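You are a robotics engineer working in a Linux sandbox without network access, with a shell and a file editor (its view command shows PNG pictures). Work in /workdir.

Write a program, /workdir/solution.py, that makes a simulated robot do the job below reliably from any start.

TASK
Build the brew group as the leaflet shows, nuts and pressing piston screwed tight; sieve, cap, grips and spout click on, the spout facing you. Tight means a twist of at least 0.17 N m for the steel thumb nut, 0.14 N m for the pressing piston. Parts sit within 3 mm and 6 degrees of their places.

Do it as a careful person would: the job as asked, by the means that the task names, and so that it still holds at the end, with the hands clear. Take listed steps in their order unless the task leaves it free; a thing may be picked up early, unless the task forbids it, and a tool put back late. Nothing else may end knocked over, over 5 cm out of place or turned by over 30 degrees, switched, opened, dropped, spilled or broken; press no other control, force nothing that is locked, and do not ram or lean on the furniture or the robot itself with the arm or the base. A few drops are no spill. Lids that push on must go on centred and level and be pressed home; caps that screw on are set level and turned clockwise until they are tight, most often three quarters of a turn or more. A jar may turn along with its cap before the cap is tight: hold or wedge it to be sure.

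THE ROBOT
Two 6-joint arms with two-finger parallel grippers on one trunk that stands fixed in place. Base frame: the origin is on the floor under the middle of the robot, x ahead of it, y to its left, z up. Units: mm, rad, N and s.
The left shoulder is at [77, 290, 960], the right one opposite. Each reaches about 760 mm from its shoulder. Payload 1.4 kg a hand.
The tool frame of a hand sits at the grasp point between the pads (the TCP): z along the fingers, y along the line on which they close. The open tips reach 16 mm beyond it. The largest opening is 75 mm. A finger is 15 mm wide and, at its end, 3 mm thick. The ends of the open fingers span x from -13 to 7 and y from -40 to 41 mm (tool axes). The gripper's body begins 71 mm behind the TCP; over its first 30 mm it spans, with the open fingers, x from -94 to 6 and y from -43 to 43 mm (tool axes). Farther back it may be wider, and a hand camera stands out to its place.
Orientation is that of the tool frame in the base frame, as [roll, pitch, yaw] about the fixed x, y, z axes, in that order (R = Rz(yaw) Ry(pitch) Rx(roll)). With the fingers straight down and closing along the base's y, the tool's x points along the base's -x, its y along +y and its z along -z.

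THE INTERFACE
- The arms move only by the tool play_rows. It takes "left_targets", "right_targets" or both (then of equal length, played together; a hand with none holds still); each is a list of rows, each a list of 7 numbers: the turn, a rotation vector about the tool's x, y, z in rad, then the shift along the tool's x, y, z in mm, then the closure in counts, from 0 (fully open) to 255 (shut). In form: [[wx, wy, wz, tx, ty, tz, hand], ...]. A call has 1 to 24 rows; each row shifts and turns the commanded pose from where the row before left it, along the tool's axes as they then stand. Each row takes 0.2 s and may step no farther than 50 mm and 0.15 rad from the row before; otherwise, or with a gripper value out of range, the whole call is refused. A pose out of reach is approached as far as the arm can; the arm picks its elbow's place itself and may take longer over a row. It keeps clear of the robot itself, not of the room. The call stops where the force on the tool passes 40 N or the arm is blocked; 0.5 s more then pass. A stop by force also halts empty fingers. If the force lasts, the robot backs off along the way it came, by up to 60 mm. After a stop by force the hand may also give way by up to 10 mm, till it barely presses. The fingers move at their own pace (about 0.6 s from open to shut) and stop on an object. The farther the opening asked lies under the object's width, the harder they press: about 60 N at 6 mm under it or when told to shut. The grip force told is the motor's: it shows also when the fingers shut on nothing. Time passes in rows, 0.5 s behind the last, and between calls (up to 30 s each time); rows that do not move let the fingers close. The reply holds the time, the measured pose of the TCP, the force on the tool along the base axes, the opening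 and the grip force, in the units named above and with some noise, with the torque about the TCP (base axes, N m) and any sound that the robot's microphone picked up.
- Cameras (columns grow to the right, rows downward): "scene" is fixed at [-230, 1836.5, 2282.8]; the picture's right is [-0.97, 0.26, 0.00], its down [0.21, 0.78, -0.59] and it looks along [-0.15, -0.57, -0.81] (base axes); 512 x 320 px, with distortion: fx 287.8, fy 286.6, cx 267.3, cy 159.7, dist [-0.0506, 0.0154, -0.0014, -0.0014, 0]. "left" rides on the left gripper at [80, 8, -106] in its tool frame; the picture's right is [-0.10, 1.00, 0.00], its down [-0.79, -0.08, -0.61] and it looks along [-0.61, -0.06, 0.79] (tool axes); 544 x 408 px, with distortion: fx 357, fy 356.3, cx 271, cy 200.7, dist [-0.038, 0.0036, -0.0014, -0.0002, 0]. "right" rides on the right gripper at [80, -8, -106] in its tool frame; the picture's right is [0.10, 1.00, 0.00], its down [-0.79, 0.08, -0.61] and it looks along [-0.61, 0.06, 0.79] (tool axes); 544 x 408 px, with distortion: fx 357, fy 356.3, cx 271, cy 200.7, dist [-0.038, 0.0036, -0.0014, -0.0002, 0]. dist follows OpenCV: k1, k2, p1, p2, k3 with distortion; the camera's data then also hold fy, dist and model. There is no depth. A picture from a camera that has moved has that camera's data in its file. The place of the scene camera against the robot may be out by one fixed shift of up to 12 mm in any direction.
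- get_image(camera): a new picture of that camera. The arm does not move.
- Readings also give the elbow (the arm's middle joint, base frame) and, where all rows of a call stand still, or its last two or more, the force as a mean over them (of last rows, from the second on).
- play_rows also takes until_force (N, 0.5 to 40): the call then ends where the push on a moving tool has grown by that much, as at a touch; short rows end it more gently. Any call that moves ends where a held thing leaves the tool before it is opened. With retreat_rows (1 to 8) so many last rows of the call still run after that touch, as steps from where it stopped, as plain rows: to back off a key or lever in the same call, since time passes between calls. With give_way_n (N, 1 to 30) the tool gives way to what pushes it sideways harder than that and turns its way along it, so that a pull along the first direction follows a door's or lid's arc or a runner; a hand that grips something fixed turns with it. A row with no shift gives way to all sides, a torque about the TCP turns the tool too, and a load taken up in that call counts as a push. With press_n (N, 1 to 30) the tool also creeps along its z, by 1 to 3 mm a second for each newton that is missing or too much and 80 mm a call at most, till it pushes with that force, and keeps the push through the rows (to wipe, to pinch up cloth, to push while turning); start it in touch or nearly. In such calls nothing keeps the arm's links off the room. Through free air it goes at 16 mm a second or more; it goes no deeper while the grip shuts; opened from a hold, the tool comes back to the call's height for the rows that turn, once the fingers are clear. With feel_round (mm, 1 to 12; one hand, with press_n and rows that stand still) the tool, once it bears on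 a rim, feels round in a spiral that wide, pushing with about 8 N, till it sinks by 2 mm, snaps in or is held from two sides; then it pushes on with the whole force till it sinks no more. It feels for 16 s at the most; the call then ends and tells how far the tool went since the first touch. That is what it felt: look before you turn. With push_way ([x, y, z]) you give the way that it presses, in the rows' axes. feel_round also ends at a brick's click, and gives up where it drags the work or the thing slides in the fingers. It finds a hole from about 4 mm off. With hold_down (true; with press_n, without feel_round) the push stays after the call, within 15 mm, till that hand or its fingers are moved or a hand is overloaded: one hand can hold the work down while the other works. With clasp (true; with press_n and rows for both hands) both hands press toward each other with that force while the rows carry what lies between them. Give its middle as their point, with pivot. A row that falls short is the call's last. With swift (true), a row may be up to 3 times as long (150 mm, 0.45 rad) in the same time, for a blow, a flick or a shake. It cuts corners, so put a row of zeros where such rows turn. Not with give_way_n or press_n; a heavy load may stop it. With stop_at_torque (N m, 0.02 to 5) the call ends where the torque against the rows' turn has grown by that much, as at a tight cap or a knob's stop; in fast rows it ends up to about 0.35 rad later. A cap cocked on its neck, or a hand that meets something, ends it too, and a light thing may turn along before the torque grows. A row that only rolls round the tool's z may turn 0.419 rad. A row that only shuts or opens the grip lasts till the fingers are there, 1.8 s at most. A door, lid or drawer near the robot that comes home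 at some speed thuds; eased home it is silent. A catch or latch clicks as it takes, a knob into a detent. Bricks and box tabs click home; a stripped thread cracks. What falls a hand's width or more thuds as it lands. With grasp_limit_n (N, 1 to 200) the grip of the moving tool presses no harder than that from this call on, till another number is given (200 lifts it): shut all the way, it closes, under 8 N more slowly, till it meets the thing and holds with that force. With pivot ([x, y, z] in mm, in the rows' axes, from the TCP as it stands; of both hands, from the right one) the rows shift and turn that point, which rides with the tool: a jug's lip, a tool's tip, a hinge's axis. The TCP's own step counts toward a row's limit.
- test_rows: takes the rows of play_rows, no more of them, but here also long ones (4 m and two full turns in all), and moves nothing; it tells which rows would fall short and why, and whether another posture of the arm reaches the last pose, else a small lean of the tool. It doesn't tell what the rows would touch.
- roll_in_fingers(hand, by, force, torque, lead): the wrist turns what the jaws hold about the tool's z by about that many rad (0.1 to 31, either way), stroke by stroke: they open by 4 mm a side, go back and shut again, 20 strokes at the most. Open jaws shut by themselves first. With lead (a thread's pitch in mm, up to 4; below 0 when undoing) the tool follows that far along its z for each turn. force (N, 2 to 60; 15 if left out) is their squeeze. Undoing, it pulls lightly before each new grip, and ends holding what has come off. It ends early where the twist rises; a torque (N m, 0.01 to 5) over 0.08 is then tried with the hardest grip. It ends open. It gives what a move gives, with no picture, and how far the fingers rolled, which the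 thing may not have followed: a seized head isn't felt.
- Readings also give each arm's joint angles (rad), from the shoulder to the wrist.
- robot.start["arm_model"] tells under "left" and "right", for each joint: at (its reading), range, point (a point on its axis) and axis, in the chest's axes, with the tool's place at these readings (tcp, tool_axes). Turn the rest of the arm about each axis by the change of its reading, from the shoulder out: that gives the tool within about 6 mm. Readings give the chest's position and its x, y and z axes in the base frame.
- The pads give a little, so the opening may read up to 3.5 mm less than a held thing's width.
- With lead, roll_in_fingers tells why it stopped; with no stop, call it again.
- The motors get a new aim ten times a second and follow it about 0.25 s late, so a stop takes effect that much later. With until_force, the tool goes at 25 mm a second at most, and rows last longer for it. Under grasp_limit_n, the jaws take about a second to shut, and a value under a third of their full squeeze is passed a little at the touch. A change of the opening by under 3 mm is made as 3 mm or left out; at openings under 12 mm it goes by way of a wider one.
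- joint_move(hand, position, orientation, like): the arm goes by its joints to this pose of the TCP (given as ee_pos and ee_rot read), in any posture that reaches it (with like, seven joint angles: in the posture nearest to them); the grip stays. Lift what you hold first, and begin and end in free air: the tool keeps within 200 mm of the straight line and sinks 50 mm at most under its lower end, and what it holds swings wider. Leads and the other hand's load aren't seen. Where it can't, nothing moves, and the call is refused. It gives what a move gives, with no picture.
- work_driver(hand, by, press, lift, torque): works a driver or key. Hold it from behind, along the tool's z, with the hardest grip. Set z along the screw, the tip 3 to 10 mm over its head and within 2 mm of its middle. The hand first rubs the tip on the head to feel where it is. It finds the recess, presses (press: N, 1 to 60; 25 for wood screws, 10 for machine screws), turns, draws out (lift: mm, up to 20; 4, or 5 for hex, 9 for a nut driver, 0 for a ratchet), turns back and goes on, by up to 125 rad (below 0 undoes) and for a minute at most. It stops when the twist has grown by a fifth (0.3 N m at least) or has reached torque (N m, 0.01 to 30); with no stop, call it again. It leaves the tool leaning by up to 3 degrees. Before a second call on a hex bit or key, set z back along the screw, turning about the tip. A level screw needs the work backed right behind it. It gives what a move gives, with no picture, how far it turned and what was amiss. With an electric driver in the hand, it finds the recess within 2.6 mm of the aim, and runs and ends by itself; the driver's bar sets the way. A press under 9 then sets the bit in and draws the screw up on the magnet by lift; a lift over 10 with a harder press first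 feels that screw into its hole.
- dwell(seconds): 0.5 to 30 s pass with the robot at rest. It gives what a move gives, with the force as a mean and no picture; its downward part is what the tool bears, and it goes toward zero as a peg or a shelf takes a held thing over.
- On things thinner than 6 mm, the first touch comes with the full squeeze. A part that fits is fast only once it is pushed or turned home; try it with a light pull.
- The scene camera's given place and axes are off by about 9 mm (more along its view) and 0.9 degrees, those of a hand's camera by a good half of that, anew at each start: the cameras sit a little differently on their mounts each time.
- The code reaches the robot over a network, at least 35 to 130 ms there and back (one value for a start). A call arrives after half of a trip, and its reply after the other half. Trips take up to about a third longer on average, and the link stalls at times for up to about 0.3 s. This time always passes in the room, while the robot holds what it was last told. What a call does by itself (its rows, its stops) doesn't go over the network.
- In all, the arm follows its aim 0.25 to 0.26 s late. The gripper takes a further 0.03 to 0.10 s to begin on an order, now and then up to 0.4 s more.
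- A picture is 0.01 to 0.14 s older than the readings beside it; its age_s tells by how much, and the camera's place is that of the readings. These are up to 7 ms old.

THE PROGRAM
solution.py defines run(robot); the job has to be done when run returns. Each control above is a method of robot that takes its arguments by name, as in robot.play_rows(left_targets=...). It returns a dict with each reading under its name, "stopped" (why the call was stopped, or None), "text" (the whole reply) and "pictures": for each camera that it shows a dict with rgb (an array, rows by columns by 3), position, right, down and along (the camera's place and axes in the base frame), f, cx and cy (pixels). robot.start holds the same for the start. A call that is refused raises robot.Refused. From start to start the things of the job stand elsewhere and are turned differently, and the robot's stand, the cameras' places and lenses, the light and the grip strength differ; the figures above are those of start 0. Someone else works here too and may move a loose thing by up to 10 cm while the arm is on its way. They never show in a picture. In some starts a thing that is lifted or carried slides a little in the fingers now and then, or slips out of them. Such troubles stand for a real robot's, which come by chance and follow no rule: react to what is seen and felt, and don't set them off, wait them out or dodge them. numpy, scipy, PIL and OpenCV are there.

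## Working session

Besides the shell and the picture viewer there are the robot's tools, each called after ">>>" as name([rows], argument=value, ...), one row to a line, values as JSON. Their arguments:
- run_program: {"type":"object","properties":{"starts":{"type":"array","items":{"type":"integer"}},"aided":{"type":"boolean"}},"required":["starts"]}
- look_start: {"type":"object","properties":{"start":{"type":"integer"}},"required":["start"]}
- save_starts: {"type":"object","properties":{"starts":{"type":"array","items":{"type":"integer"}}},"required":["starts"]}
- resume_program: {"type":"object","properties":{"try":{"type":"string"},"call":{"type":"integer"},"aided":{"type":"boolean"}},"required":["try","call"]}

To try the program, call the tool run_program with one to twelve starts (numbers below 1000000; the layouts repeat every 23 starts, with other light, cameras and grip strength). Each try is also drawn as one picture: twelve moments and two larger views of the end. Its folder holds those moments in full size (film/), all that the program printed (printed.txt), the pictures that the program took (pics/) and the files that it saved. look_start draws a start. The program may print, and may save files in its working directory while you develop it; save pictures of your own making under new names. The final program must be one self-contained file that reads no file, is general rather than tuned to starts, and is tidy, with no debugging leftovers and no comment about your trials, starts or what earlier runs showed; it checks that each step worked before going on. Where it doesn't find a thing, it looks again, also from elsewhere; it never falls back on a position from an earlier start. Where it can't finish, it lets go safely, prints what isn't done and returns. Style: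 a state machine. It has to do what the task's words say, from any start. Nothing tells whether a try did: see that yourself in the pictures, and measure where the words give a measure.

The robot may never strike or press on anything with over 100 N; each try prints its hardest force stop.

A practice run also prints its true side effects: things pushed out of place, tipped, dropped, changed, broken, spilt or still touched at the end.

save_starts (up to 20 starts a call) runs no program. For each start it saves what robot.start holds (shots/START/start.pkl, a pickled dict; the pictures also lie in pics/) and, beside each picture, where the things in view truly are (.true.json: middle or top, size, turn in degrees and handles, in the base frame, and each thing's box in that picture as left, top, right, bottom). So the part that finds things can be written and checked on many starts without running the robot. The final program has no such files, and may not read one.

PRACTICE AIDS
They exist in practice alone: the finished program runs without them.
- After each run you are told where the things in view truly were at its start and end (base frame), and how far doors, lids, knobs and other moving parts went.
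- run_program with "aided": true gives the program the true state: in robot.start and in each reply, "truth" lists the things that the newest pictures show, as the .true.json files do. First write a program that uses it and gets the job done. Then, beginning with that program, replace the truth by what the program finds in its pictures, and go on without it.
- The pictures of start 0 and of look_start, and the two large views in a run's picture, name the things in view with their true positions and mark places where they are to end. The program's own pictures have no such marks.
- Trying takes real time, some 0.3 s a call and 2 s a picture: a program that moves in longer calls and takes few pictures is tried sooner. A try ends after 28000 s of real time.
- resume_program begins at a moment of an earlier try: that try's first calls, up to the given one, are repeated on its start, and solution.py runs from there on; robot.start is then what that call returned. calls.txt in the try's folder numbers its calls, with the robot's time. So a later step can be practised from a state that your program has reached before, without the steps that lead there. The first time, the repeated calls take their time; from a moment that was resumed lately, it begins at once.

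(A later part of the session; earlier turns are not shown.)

View /workdir/pics/a.png

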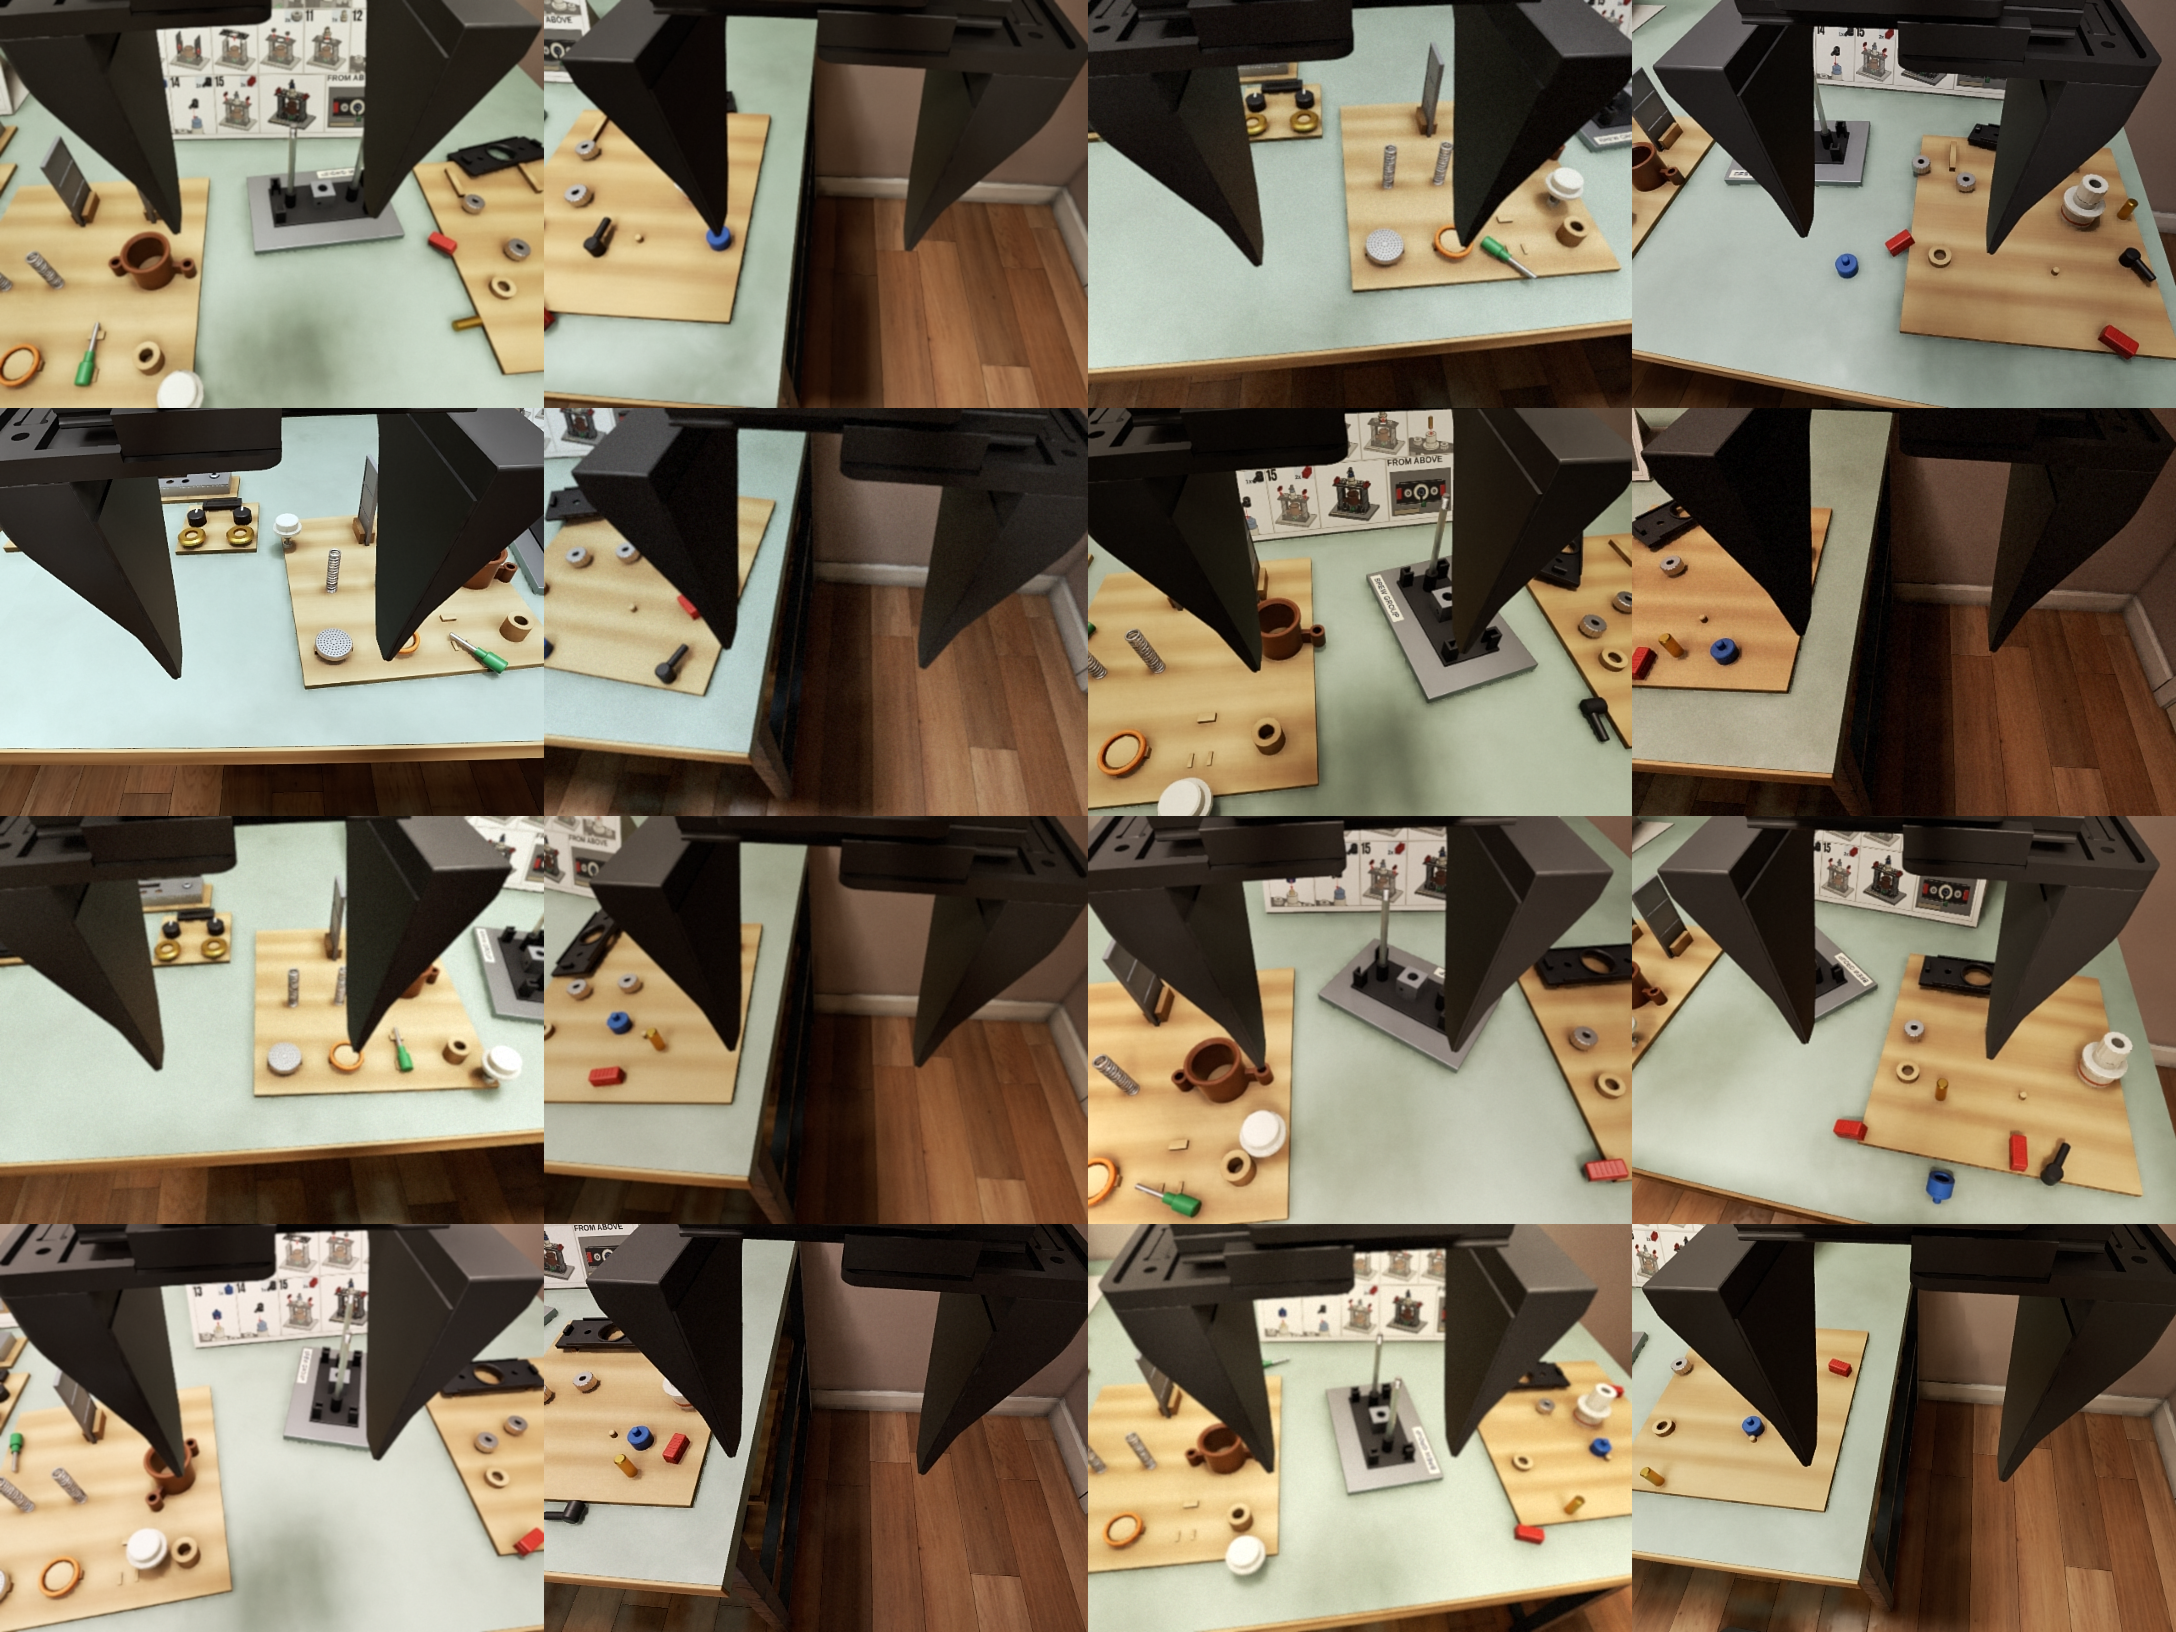

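```bash
cd /workdir; mkdir -p src exp; cat > exp/lib0.py <<'E'
import numpy as np, pickle, os, time
from scipy.spatial.transform import Rotation as Rot
def Rm(rpy): return Rot.from_euler('xyz', rpy).as_matrix()
def Rv(v): return Rot.from_rotvec(v).as_matrix()
DOWN=np.diag([-1.,1,-1])
def ori(yaw=0,pitch=0,roll=0):
    return Rv([0,0,np.radians(yaw)])@Rv([0,-np.radians(pitch),0])@Rv([np.radians(roll),0,0])@DOWN
LOG=[]
class B:
    def __init__(s,robot):
        s.r=robot; s.last=robot.start; s.grip={'left':0,'right':0}
    def pose(s,h): return np.array(s.last[h+'_ee_pos']),Rm(s.last[h+'_ee_rot'])
    def go(s,h,p,R,step=40,**kw):
        p0,R0=s.pose(h); p=np.array(p,float)
        w=Rot.from_matrix(R0.T@R).as_rotvec()
        n=int(max(1,np.ceil(np.linalg.norm(p-p0)/step),np.ceil(np.linalg.norm(w)/0.14)))
        rows=[];Rc=R0
        for i in range(n):
            rows.append([*map(float,w/n),*map(float,Rc.T@(p-p0)/n),s.grip[h]]); Rc=Rc@Rv(w/n)
        for i in range(0,n,24):
            t=time.time()
            s.last=s.r.play_rows(**{h+'_targets':rows[i:i+24]},**kw)
        p1,R1=s.pose(h)
        print('go',h,p,'err',(p1-p).round(1),np.degrees(Rot.from_matrix(R1@R.T).as_rotvec()).round(1),s.last['stopped'],s.last[h+'_contact_force'],s.last[h+'_joint angles'],list(s.last['pictures']),round(time.time()-t,2))
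    def pic(s,h):
        r=s.r.get_image(camera=h); LOG.append(r); return r
    def save(s): pickle.dump(LOG,open('log.pkl','wb'))
E
cat exp/lib0.py - > solution.py <<'E'
def run(robot):
    b=B(robot)
    print(os.getcwd(), os.listdir('.'))
    b.go('left',[450,100,1000],ori(0,45)); print(b.last['text']); print(b.last.keys())
    r=b.pic('left'); print(r['text']); print(r.keys())
    b.go('left',[600,100,1050],ori(0,50)); b.pic('left')
    for z in (1060,980,930):
        for y in (170,60,-50):
            b.go('left',[700 if z>950 else 690,y,z],ori(0,45 if z>950 else 35)); b.pic('left')
    b.save()
E
```

```text
(no output)
```

>>> run_program(starts=[0], aided=true)

```text
start 0: the program ran to its end; ended at 12 s after 22 calls; force stops 0; side effects: none; picture: runs/003_start0/film.png
truly, at the start (base frame, mm): brew group base middle [516.0, 55.0, 810.0], turned 93.0 degrees; ejector piston middle [293.0, 207.0, 770.0], turned 35.0 degrees; locking pin middle [341.0, 305.0, 755.0], turned -91.0 degrees; piston ring middle [332.0, 370.0, 758.0], turned -91.0 degrees; brew cylinder middle [430.0, 256.0, 770.0], turned 85.0 degrees; long spring middle [422.0, 364.0, 777.0], turned -91.0 degrees; side frame middle [527.0, 358.0, 801.0], turned -91.0 degrees; long spring middle [422.0, 424.0, 777.0], turned -91.0 degrees; side frame middle [526.0, 268.0, 801.0], turned -91.0 degrees; head plate middle [594.0, -229.0, 754.0], turned -75.0 degrees; valve plunger middle [348.0, -74.0, 746.0], turned -172.0 degrees; coffee sieve middle [333.0, 440.0, 758.0], turned -91.0 degrees; steel thumb nut middle [425.0, -163.0, 755.0], turned 60.0 degrees; steel thumb nut middle [497.0, -141.0, 755.0], turned -100.0 degrees; pressing piston middle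 [443.0, -299.0, 778.0], turned -153.0 degrees; valve cap middle [379.0, -335.0, 760.0], turned -162.0 degrees
truly, at the end (base frame, mm): brew group base middle [516.0, 55.0, 810.0], turned 93.0 degrees; ejector piston middle [293.0, 207.0, 770.0], turned 35.0 degrees; brew cylinder middle [430.0, 256.0, 770.0], turned 85.0 degrees; side frame middle [527.0, 358.0, 801.0], turned -91.0 degrees; side frame middle [526.0, 268.0, 801.0], turned -91.0 degrees; head plate middle [594.0, -229.0, 754.0], turned -75.0 degrees; coffee sieve middle [333.0, 440.0, 758.0], turned -91.0 degrees; steel thumb nut middle [425.0, -163.0, 755.0], turned 60.0 degrees; steel thumb nut middle [497.0, -141.0, 755.0], turned -100.0 degrees; pressing piston middle [443.0, -299.0, 778.0], turned -153.0 degrees; valve cap middle [379.0, -335.0, 760.0], turned -162.0 degrees; coffee spout middle [373.0, -212.0, 757.0], turned 85.0 degrees; release grip middle [289.0, -182.0, 753.0], turned -43.0 degrees; brew group leaflet middle [760.0, 122.0, 873.0], turned -93.0 degrees; brew group fittings board middle [441.0, -225.0, 748.0], turned -90.0 degrees; brew group parts board middle [436.0, 339.0, 755.0], turned -91.0 degrees
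1.688, 0.632, 1.943, 0.452]
left_elbow: [118.8, 261.9, 1219.0]
right_ee_pos: [273.8, -441.3, 958.8]
right_ee_rot: [-3.136, -0.014, 3.131]
right_contact_force: [-0.7, 0.5, -0.5]
right_ft_torque: [0.0, 0.01, 0.02]
right_gripper_width: 74.9
right_grasp_force: 0.0
right_joint angles: [-0.497, 0.098, 0.0, 1.81, 1.244, 1.581, -0.485]
right_elbow: [100.0, -322.0, 1222.8]
left joints allow a turn about the tool's z of: [2.618, -1.571]
chest position: [-0.0, 0.0, 960.0]
chest axes: [[1.0, 0.0, 0.0], [0.0, 1.0, 0.0], [0.0, 0.0, 1.0]]
dict_keys(['stopped', 'text', 'time', 'left_ee_pos', 'left_ee_rot', 'left_contact_force', 'left_ft_torque', 'left_gripper_width', 'left_grasp_force', 'left_joint angles', 'left_elbow', 'right_ee_pos', 'right_ee_rot', 'right_contact_force', 'right_ft_torque', 'right_gripper_width', 'right_grasp_force', 'right_joint angles', 'right_elbow', "left joints allow a turn about the tool's z of", 'chest position', 'chest axes', 'truth', 'pictures'])
taken
dict_keys(['stopped', 'text', 'taken', 'truth', 'pictures'])
go left [ 600.  100. 1050.] err [ 3.8 -4.2 33.5] [-1.7 -6.1  0.7] None [-3.8, 1.7, -3.2] [0.438, 0.641, 0.0, 0.829, 0.735, 1.925, 0.286] [] 1.06
go left [ 700.  170. 1060.] err [-68.4 -50.7   6.4] [-0.3 -6.8  0.8] None [1.8, 0.0, 0.6] [0.37, 0.934, 0.0, 0.314, 1.025, 1.864, 0.248] [] 0.79
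go left [ 700.   60. 1060.] err [-69.2  59.1   0.8] [-0.  -6.   0.5] None [1.4, -0.3, 0.7] [0.37, 0.934, 0.0, 0.328, 1.026, 1.861, 0.246] [] 0.69
go left [ 700.  -50. 1060.] err [-69.4 168.6   0.7] [-0.  -5.9  0.4] None [-0.4, -0.1, -0.2] [0.37, 0.934, 0.0, 0.33, 1.025, 1.861, 0.246] [] 0.72
go left [700. 170. 980.] err [-68.5 -50.1  80.2] [-0.1 -5.8  0.1] None [-0.3, -0.7, -0.1] [0.365, 0.937, 0.0, 0.325, 1.028, 1.848, 0.239] [] 0.78
go left [700.  60. 980.] err [-68.6  59.4  79.9] [-0.2 -5.7 -0.1] None [-0.4, -0.2, 0.4] [0.365, 0.937, 0.0, 0.325, 1.026, 1.847, 0.237] [] 0.68
go left [700. -50. 980.] err [-67.6 168.7  76.1] [-0.1 -5.5 -0.1] None [1.1, -0.4, 1.6] [0.365, 0.937, 0.0, 0.34, 1.016, 1.847, 0.239] [] 0.73
go left [690. 170. 930.] err [-51.6 -48.9 116.4] [ -0.2 -15.1  -0.1] None [-2.6, -0.3, -1.0] [0.356, 0.967, 0.0, 0.321, 1.011, 1.838, 0.236] [] 0.67
go left [690.  60. 930.] err [-52.1  60.6 114.6] [ -0.3 -14.8  -0.3] None [-0.3, 0.1, 0.8] [0.356, 0.974, 0.0, 0.309, 1.019, 1.834, 0.236] [] 0.54
go left [690. -50. 930.] err [-52.1 170.3 114. ] [ -0.2 -14.7  -0.3] None [-2.1, 0.5, 0.2] [0.356, 0.97, 0.0, 0.319, 1.014, 1.833, 0.236] [] 0.78
```

```bash
cd /workdir; ls -R runs/003_start0 | head -60; head -c 2500 runs/003_start0/printed.txt; cut -c1-300 runs/003_start0/calls.txt | head
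```

```text
runs/003_start0:
calls.txt
film
film.png
log.pkl
pics
printed.txt
solution.py

runs/003_start0/film:
00_0s.png
01_0s.png
02_6s.png
03_6s.png
04_6s.png
05_6s.png
06_11s.png
07_11s.png
08_11s.png
09_11s.png
10_12s.png
11_12s.png

runs/003_start0/pics:
000_left.json
000_left.png
000_right.json
000_right.png
000_scene.json
000_scene.png
002_left.json
002_left.png
004_left.json
004_left.png
006_left.json
006_left.png
009_left.json
009_left.png
011_left.json
011_left.png
013_left.json
013_left.png
015_left.json
015_left.png
017_left.json
017_left.png
019_left.json
019_left.png
022_left.json
022_left.png
024_left.json
024_left.png
/workdir/runs/003_start0 ['.link', 'solution.py', 'printed.txt', 'pics']
go left [ 450.  100. 1000.] err [ -6.8   2.7 -11.5] [0.4 3.8 0.2] None [2.4, -0.6, 0.4] [0.574, 0.19, 0.0, 1.688, 0.632, 1.943, 0.452] [] 1.34
time: 1.8
left_ee_pos: [443.2, 102.7, 988.5]
left_ee_rot: [3.133, 0.719, 3.14]
left_contact_force: [2.4, -0.6, 0.4]
left_ft_torque: [-0.01, 0.07, 0.04]
left_gripper_width: 74.9
left_grasp_force: 0.1
left_joint angles: [0.574, 0.19, 0.0, 1.688, 0.632, 1.943, 0.452]
left_elbow: [118.8, 261.9, 1219.0]
right_ee_pos: [273.8, -441.3, 958.8]
right_ee_rot: [-3.136, -0.014, 3.131]
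right_contact_force: [-0.7, 0.5, -0.5]
right_ft_torque: [0.0, 0.01, 0.02]
right_gripper_width: 74.9
right_grasp_force: 0.0
right_joint angles: [-0.497, 0.098, 0.0, 1.81, 1.244, 1.581, -0.485]
right_elbow: [100.0, -322.0, 1222.8]
left joints allow a turn about the tool's z of: [2.618, -1.571]
chest position: [-0.0, 0.0, 960.0]
chest axes: [[1.0, 0.0, 0.0], [0.0, 1.0, 0.0], [0.0, 0.0, 1.0]]
dict_keys(['stopped', 'text', 'time', 'left_ee_pos', 'left_ee_rot', 'left_contact_force', 'left_ft_torque', 'left_gripper_width', 'left_grasp_force', 'left_joint angles', 'left_elbow', 'right_ee_pos', 'right_ee_rot', 'right_contact_force', 'right_ft_torque', 'right_gripper_width', 'right_grasp_force', 'right_joint angles', 'right_elbow', "left joints allow a turn about the tool's z of", 'chest position', 'chest axes', 'truth', 'pictures'])
taken
dict_keys(['stopped', 'text', 'taken', 'truth', 'pictures'])
go left [ 600.  100. 1050.] err [ 3.8 -4.2 33.5] [-1.7 -6.1  0.7] None [-3.8, 1.7, -3.2] [0.438, 0.641, 0.0, 0.829, 0.735, 1.925, 0.286] [] 1.06
go left [ 700.  170. 1060.] err [-68.4 -50.7   6.4] [-0.3 -6.8  0.8] None [1.8, 0.0, 0.6] [0.37, 0.934, 0.0, 0.314, 1.025, 1.864, 0.248] [] 0.79
go left [ 700.   60. 1060.] err [-69.2  59.1   0.8] [-0.  -6.   0.5] None [1.4, -0.3, 0.7] [0.37, 0.934, 0.0, 0.328, 1.026, 1.861, 0.246] [] 0.69
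go left [ 700.  -50. 1060.] err [-69.4 168.6   0.7] [-0.  -5.9  0.4] None [-0.4, -0.1, -0.2] [0.37, 0.934, 0.0, 0.33, 1.025, 1.861, 0.246] [] 0.72
go left [700. 170. 980.] err [-68.5 -50.1  80.2] [-0.1 -5.8  0.1] None [-0.3, -0.7, -0.1] [0.365, 0.937, 0.0, 0.325, 1.028, 1.848, 0.239] [] 0.78
go left [700.  60. 980.] err [-68.6  59.4  79.9] [-0.2 -5.7 -0.1] None [-0.4, -0.2, 0.4] [0.365, 0.937, 0.0, 0.325, 1.026, 1.847, 0.237] [] 0.68
go left [700. -50. 980.] err [-67.6 168.7  76.1] [-0.1 -5.5 -0.1] None [1.1, -0.4, 1.6] [0.365, 0.937, 0.0, 0.34, 1.016, 1.847, 0.231 1.8 s play_rows
2 1.8 s get_image
3 3.4 s play_rows
4 3.6 s get_image
5 4.7 s play_rows
6 4.8 s get_image
7 5.6 s play_rows
8 5.6 s get_image
9 6.4 s play_rows
10 6.5 s get_image
```

View /workdir/runs/003_start0/film.png

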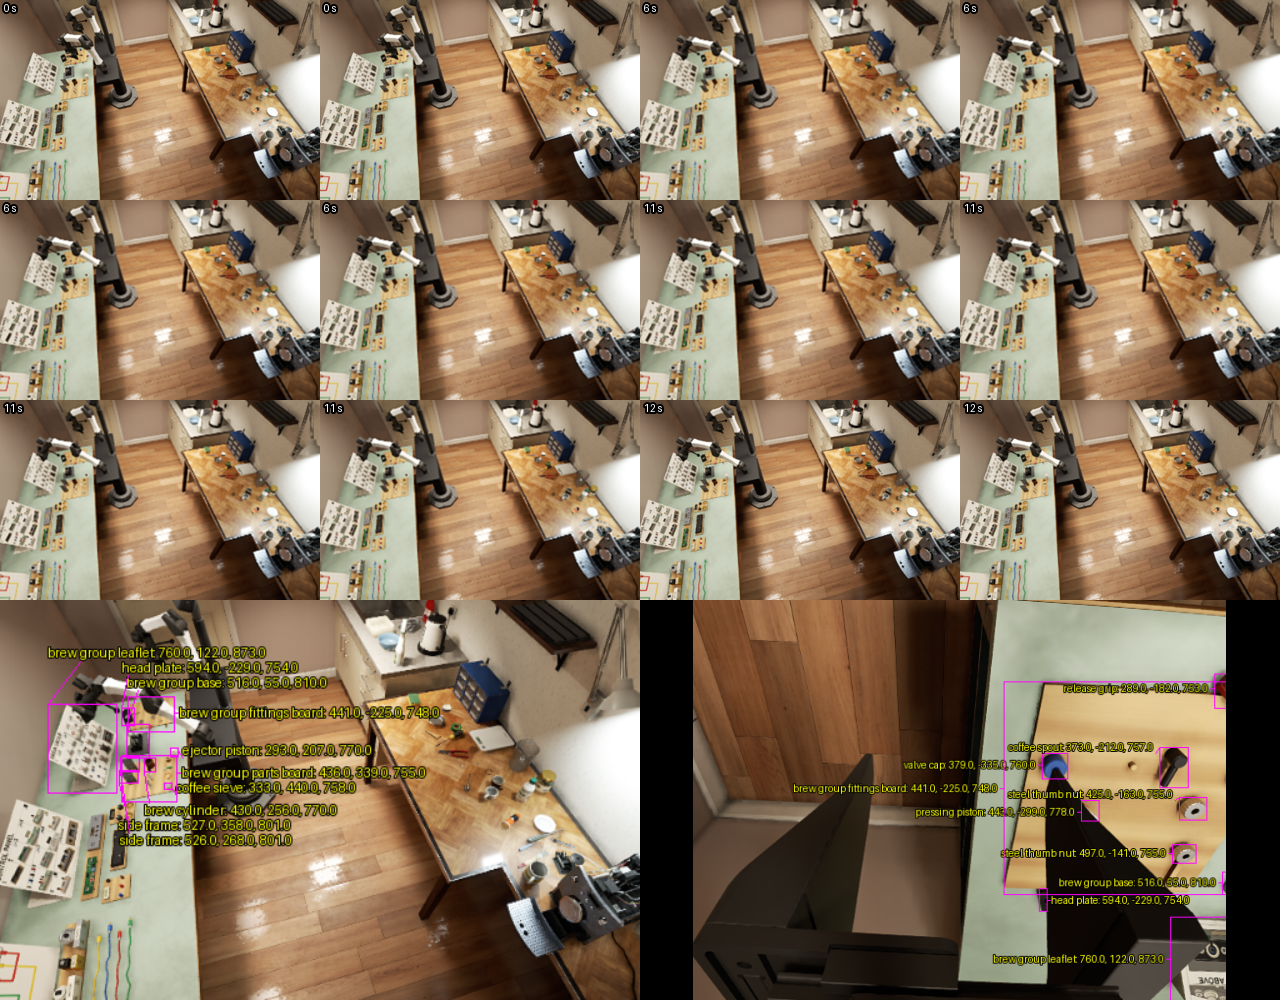

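```bash
cd /workdir; cat > tools/mont.py <<'E'
import sys,cv2,numpy as np
# usage: mont.py out cols scale files...
out,cols,sc=sys.argv[1],int(sys.argv[2]),float(sys.argv[3])
ims=[]
for f in sys.argv[4:]:
    im=cv2.imread(f)
    if im.shape[0]==408: im=im[::-1,::-1].copy()
    else: im=cv2.resize(im,(544,408))
    im=cv2.resize(im,None,fx=sc,fy=sc,interpolation=cv2.INTER_CUBIC if sc>1 else cv2.INTER_AREA)
    cv2.putText(im,f.split('/')[-1][:-4],(4,14),0,0.5,(0,255,255),1)
    ims.append(im)
while len(ims)%cols: ims.append(ims[0]*0)
cv2.imwrite(out,np.vstack([np.hstack(ims[i:i+cols]) for i in range(0,len(ims),cols)]))
E
python3 tools/mont.py pics/a.png 2 1.7 runs/003_start0/pics/00{2,4}_left.png
```

```text
(no output)
```

View /workdir/pics/a.png

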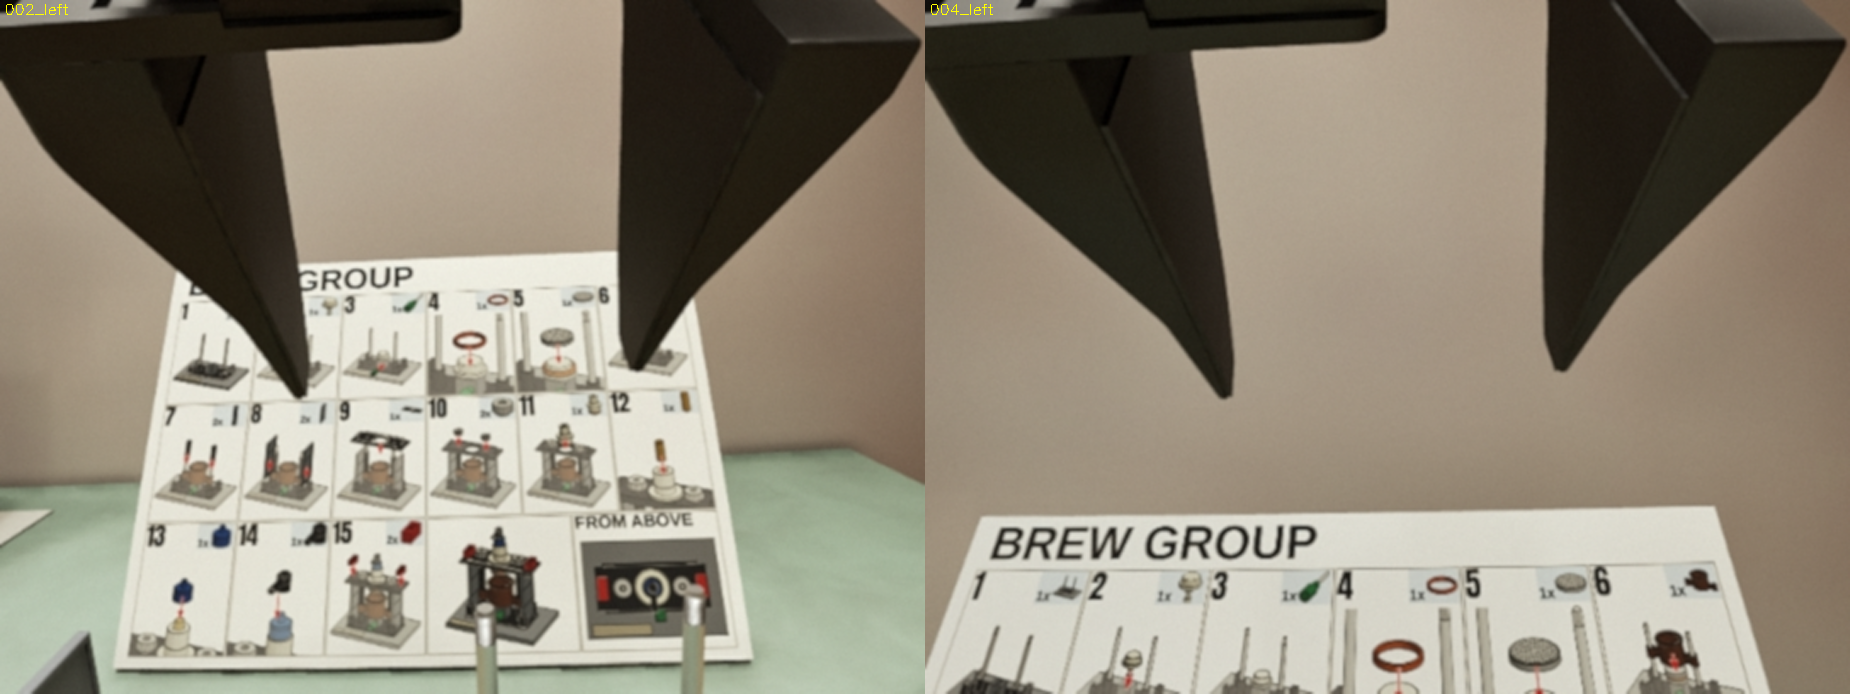

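```bash
cd /workdir; python3 -c "
import cv2,scipy,numpy;print(cv2.__version__,scipy.__version__,numpy.__version__)"; pip list 2>/dev/null | head -30; which gcc cc g++; df -h /workdir | tail -1; lscpu | grep -E "Model name|Flags" | cut -c1-200
cat > exp/kin.py <<'E'
import numpy as np
from scipy.spatial.transform import Rotation as Rot
def Rv(v): return Rot.from_rotvec(v).as_matrix()
class Kin:
    def __init__(s,m,chest=(0,0,960)):
        s.at=np.array(m['at']); s.pt=np.array(m['point'])+chest; s.ax=np.array(m['axis']); s.rng=np.array(m['range'])
        n=np.linalg.norm(s.ax,axis=1); s.ax[n>0]/=n[n>0,None]
        s.tcp=np.array(m['tcp'])+chest; s.R=Rot.from_matrix(np.array(m['tool_axes']).T).as_matrix()
    def fk(s,q,jac=False):
        R=np.eye(3);t=np.zeros(3);P=[];A=[]
        for i in range(7):
            P.append(R@s.pt[i]+t);A.append(R@s.ax[i])
            r=Rv(s.ax[i]*(q[i]-s.at[i])); t=t+R@(s.pt[i]-r@s.pt[i]); R=R@r
        p=R@s.tcp+t
        if jac:
            A=np.array(A);P=np.array(P)
            return p,R@s.R,np.vstack([np.cross(A,p-P).T,A.T]),P,A
        return p,R@s.R
    def ik(s,p,R,q):
        q=np.array(q,float)
        for i in range(50):
            p0,R0,J,_,_=s.fk(q,True)
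            e=np.r_[p-p0,200*Rot.from_matrix(R@R0.T).as_rotvec()]
            J[3:]*=200
            d=J.T@np.linalg.solve(J@J.T+25*np.eye(6),e)
            q+=d*min(1,0.4/max(1e-9,abs(d).max()))
            if abs(e).max()<1e-3:break
        return q,abs(e).max()
E
cat > exp/lib0.py <<'E'
import numpy as np, pickle, os, time
from kin import *
np.set_printoptions(suppress=True,linewidth=170,precision=3)
def Rm(rpy): return Rot.from_euler('xyz', rpy).as_matrix()
DOWN=np.diag([-1.,1,-1])
def ori(yaw=0,pitch=0,roll=0):
    return Rv([0,0,np.radians(yaw)])@Rv([0,-np.radians(pitch),0])@Rv([np.radians(roll),0,0])@DOWN
class B:
    def __init__(s,robot):
        s.r=robot; s.last=robot.start; s.grip={'left':0,'right':0}
        s.cmd={h:s.pose(h) for h in s.grip}; s.log=[]; s.pics=[]
        s.kin={h:Kin(robot.start['arm_model'][h],robot.start['chest position']) for h in s.grip}
    def pose(s,h): return np.array(s.last[h+'_ee_pos']),Rm(s.last[h+'_ee_rot'])
    def q(s,h): return np.array(s.last[h+'_joint angles'])
    def go(s,h,p,R,step=40,still=0,quiet=False,**kw):
        p0,R0=s.cmd[h]; p=np.array(p,float)
        w=Rot.from_matrix(R0.T@R).as_rotvec()
        n=int(max(1,np.ceil(np.linalg.norm(p-p0)/step),np.ceil(np.linalg.norm(w)/0.14)))
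        rows=[];Rc=R0
        for i in range(n):
            rows.append([*map(float,w/n),*map(float,Rc.T@(p-p0)/n),s.grip[h]]); Rc=Rc@Rv(w/n)
        rows+=[[0]*6+[s.grip[h]]]*still
        t=time.time()
        for i in range(0,len(rows),24):
            s.last=s.r.play_rows(**{h+'_targets':rows[i:i+24]},**kw)
        s.cmd[h]=p,R
        s.rep(h,t,quiet)
    def jm(s,h,p,R,quiet=False):
        t=time.time()
        s.last=s.r.joint_move(hand=h,position=[float(v) for v in p],orientation=[float(v) for v in Rot.from_matrix(R).as_euler('xyz')])
        s.cmd[h]=np.array(p,float),R; s.rep(h,t,quiet)
    def rep(s,h,t,quiet=False):
        p,R=s.cmd[h]
        p1,R1=s.pose(h)
        qc,e=s.kin[h].ik(p,R,s.q(h))
        s.log.append((h,qc,s.q(h),p,R,p1,R1,{k:v for k,v in s.last.items() if k!='pictures'}))
        if not quiet: print(h[0],p.round(1),'err',(p1-p).round(1),np.degrees(Rot.from_matrix(R1@R.T).as_rotvec()).round(1),'dq',((s.q(h)-qc)*1000).round()[[0,1,3,4,5,6]],s.last['stopped'],s.last[h+'_contact_force'],round(time.time()-t,2),s.extra())
    def extra(s):
        return [l for l in s.last['text'].split('\n') if not l.startswith(('left_','right_','time','chest','left joints','right joints'))]
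    def pic(s,h):
        r=s.r.get_image(camera=h); r['state']={k:v for k,v in s.last.items() if k not in('pictures','truth')}; r['cam']=h; s.pics.append(r); return r
    def save(s): pickle.dump((s.log,s.pics,s.r.start),open('log.pkl','wb'))
E
python3 - <<'E'
import sys,pickle; sys.path.insert(0,'/workdir/exp')
from lib0 import *
d=pickle.load(open('/workdir/shots/0/start.pkl','rb'))
k=Kin(d['arm_model']['left']); q0=k.at
print(k.fk(q0),Rm(d['left_ee_rot']))
# reach with fingers down
for pitch in (0,15,30,-20,-45):
  for z in (750,800,850,900,950,1000,1050):
    ok=[r for r in range(100,800,10) if (lambda q,e:e<0.1 and (q>=k.rng[:,0]).all() and (q<=k.rng[:,1]).all() and q[3]>0.3)(*k.ik(np.array([60+r,300,z]),ori(0,pitch),q0))]
    print(pitch,z,(min(ok),max(ok)) if ok else None,end=' | ')
  print()
E
cat > solution.py <<'E'
import sys; sys.path.insert(0,'/workdir/exp')
from lib0 import *
def run(robot):
    b=B(robot); h='left'
    R=ori(0,0); p=np.array([400,100,930.])
    b.go(h,p,R)
    b.go(h,p,R,still=4)
    b.go(h,p,R,still=10)
    for ax in range(3):
        for d in [2]*5+[-2]*8:
            p[ax]+=d; b.go(h,p,R)
    for ax in range(3):
        for d in [1.5]*4+[-1.5]*6:
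            R=Rv(np.eye(3)[ax]*np.radians(d))@R; b.go(h,p,R)
    b.jm(h,[400,100,930.],ori(0,0))
    print(b.last['text'])
    print(robot.test_rows(left_targets=[[0,0,0,-500,0,0,0]]))
    b.save()
E
```

```text
4.12.0 1.16.1 2.3.5
/dev/vda        252G  1.4G   80G   2% /
(array([ 307.7,  131.5, 1008.8]), array([[-1.   ,  0.012,  0.005],
       [ 0.012,  1.   ,  0.005],
       [-0.005,  0.005, -1.   ]])) [[-1.     0.013  0.005]
 [ 0.013  1.     0.005]
 [-0.005  0.005 -1.   ]]
0 750 (100, 490) | 0 800 (100, 480) | 0 850 (100, 470) | 0 900 (100, 450) | 0 950 (100, 410) | 0 1000 (100, 350) | 0 1050 None | 
15 750 (120, 550) | 15 800 (100, 540) | 15 850 (100, 530) | 15 900 (100, 520) | 15 950 (100, 490) | 15 1000 (100, 460) | 15 1050 (120, 410) | 
30 750 (190, 610) | 30 800 (160, 610) | 30 850 (100, 600) | 30 900 (100, 580) | 30 950 (100, 560) | 30 1000 (100, 540) | 30 1050 (100, 500) | 
-20 750 (100, 400) | -20 800 (100, 390) | -20 850 (100, 370) | -20 900 (100, 330) | -20 950 (100, 260) | -20 1000 None | -20 1050 None | 
-45 750 (100, 280) | -45 800 (100, 260) | -45 850 (100, 230) | -45 900 (100, 180) | -45 950 None | -45 1000 None | -45 1050 None | which: no gcc in (/usr/local/sbin:/usr/local/bin:/usr/sbin:/usr/bin:/sbin:/bin)
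which: no cc in (/usr/local/sbin:/usr/local/bin:/usr/sbin:/usr/bin:/sbin:/bin)
which: no g++ in (/usr/local/sbin:/usr/local/bin:/usr/sbin:/usr/bin:/sbin:/bin)
bash: lscpu: command not found
```

>>> run_program(starts=[1])

```text
start 1: the program ran to its end; ended at 60 s after 74 calls; force stops 0; side effects: none; picture: runs/004_start1/film.png
truly, at the start (base frame, mm): brew group base middle [570.0, 60.0, 810.0], turned -83.0 degrees; ejector piston middle [414.0, 240.0, 770.0], turned 176.0 degrees; locking pin middle [346.0, 317.0, 755.0], turned 102.0 degrees; piston ring middle [369.0, 368.0, 758.0], turned -91.0 degrees; brew cylinder middle [488.0, 246.0, 770.0], turned 91.0 degrees; long spring middle [459.0, 362.0, 777.0], turned -91.0 degrees; side frame middle [564.0, 356.0, 801.0], turned -91.0 degrees; long spring middle [460.0, 422.0, 777.0], turned -91.0 degrees; side frame middle [563.0, 266.0, 801.0], turned -91.0 degrees; head plate middle [626.0, -251.0, 759.0], turned -103.0 degrees; valve plunger middle [516.0, -364.0, 763.0], turned 3.0 degrees; coffee sieve middle [370.0, 438.0, 758.0], turned -91.0 degrees; steel thumb nut middle [535.0, -172.0, 755.0], turned -14.0 degrees; steel thumb nut middle [557.0, -112.0, 755.0], turned -163.0 degrees; pressing piston middle [509.0, -309.0, 778.0], turned -23.0 degrees; valve cap middle [401.0, -51.0, 752.0], turned 144.0 degrees
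truly, at the end (base frame, mm): brew group base middle [570.0, 60.0, 810.0], turned -83.0 degrees; ejector piston middle [414.0, 240.0, 770.0], turned 176.0 degrees; locking pin middle [346.0, 317.0, 755.0], turned 102.0 degrees; piston ring middle [369.0, 368.0, 758.0], turned -91.0 degrees; brew cylinder middle [488.0, 246.0, 770.0], turned 91.0 degrees; long spring middle [459.0, 362.0, 777.0], turned -91.0 degrees; side frame middle [564.0, 356.0, 801.0], turned -91.0 degrees; long spring middle [460.0, 422.0, 777.0], turned -91.0 degrees; side frame middle [563.0, 266.0, 801.0], turned -91.0 degrees; head plate middle [626.0, -251.0, 759.0], turned -103.0 degrees; valve plunger middle [516.0, -364.0, 763.0], turned 3.0 degrees; coffee sieve middle [370.0, 438.0, 758.0], turned -91.0 degrees; steel thumb nut middle [535.0, -172.0, 755.0], turned -14.0 degrees; steel thumb nut middle [557.0, -112.0, 755.0], turned -163.0 degrees; pressing piston middle [509.0, -309.0, 778.0], turned -23.0 degrees; valve cap middle [401.0, -51.0, 752.0], turned 144.0 degrees
l [394.  94. 924.] err [-0.6  1.2 -6.7] [ 0.2  1.8 -0.3] dq [ -6.  29. -15.  17. -13. -10.] None [3.8, -2.2, 0.5] 0.63 []
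l [394.  94. 924.] err [ 0.   0.9 -6.8] [ 0.4  1.4 -0.7] dq [ -4.  29. -14.  12.  -6. -16.] None [1.7, -1.7, 0.8] 0.51 []
l [394.  94. 924.] err [-0.5  0.4 -6.9] [ 0.3  1.3 -0.7] dq [ -3.  25.  -9.   7.  -8. -15.] None [3.8, -1.6, 0.4] 0.64 []
l [394.  94. 924.] err [-0.2  0.4 -7.1] [ 0.4  1.3 -0.8] dq [ -1.  28. -12.   7.  -3. -14.] None [2.8, -1.0, -0.5] 0.53 []
l [394.  94. 924.] err [ 0.  -0.3 -7.3] [ 0.4  1.3 -0.8] dq [ -2.  31. -16.  10.  -6. -14.] None [2.7, -1.9, 1.0] 0.52 []
l [394.  94. 924.] err [-0.5 -0.3 -7.8] [0.4 1.2 0.7] dq [-1. 24. -5.  2. -5. 10.] None [3.1, -0.8, -0.3] 1.19 []
l [394.  94. 924.] err [-0.3  0.2 -7.5] [0.3 1.2 1.1] dq [-3. 21.  0.  0. -3. 16.] None [1.0, -1.0, 0.2] 0.6 []
l [394.  94. 924.] err [-0.7  1.5 -7.9] [0.5 1.1 0.8] dq [-4. 18.  3. -2. -1. 10.] None [0.2, 0.9, -0.1] 0.53 []
l [394.  94. 924.] err [-0.8  1.7 -7.7] [0.5 1.1 1.1] dq [-6. 15.  7. -3.  1. 14.] None [-1.4, 0.0, -0.7] 0.54 []
l [394.  94. 924.] err [-0.8  3.1 -7.6] [0.6 1.  1.1] dq [-6. 12. 12. -5.  2. 12.] None [0.4, 1.1, -0.5] 0.53 []
l [394.  94. 924.] err [-1.3  3.  -7.7] [0.7 0.9 1. ] dq [-6.  9. 16. -7.  4. 12.] None [-1.7, 1.1, -0.8] 0.57 []
l [400. 100. 930.] err [ 1.8 -4.3  4.3] [-1.6 -1.5 -1. ] dq [  2. -22.  14. -28. -12. -15.] None [-2.0, 1.9, -1.3] 0.66 []
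time: 60.1
left_ee_pos: [401.8, 95.7, 934.3]
left_ee_rot: [-3.114, 0.026, 3.124]
left_contact_force: [-2.0, 1.9, -1.3]
left_ft_torque: [-0.03, 0.0, -0.04]
left_gripper_width: 75.0
left_grasp_force: 0.1
left_joint angles: [0.483, 0.632, 0.0, 1.168, 1.306, 1.559, 0.466]
left_elbow: [216.0, 217.8, 1172.9]
right_ee_pos: [306.6, -126.9, 987.0]
right_ee_rot: [3.13, -0.005, -3.128]
right_contact_force: [0.1, -0.5, -0.1]
right_ft_torque: [0.0, -0.02, 0.01]
right_gripper_width: 75.0
right_grasp_force: 0.1
right_joint angles: [0.532, 0.253, 0.0, 1.511, 1.375, 1.559, 0.52]
right_elbow: [133.8, -256.0, 1216.1]
chest position: [0.2, 0.1, 960.0]
chest axes: [[1.0, 0.0, 0.0], [0.0, 1.0, 0.0], [0.0, 0.0, 1.0]]
{'stopped': None, 'text': 'left hand would fall short: row 1 (row 1: joint 4 at its end (1 is at the shoulder); short by 449.0 mm and 0.0 rad; no clear posture reaches the last pose from here)', 'left hand would fall short': 'row 1 (row 1: joint 4 at its end (1 is at the shoulder); short by 449.0 mm and 0.0 rad; no clear posture reaches the last pose from here)', 'pictures': {}}
```

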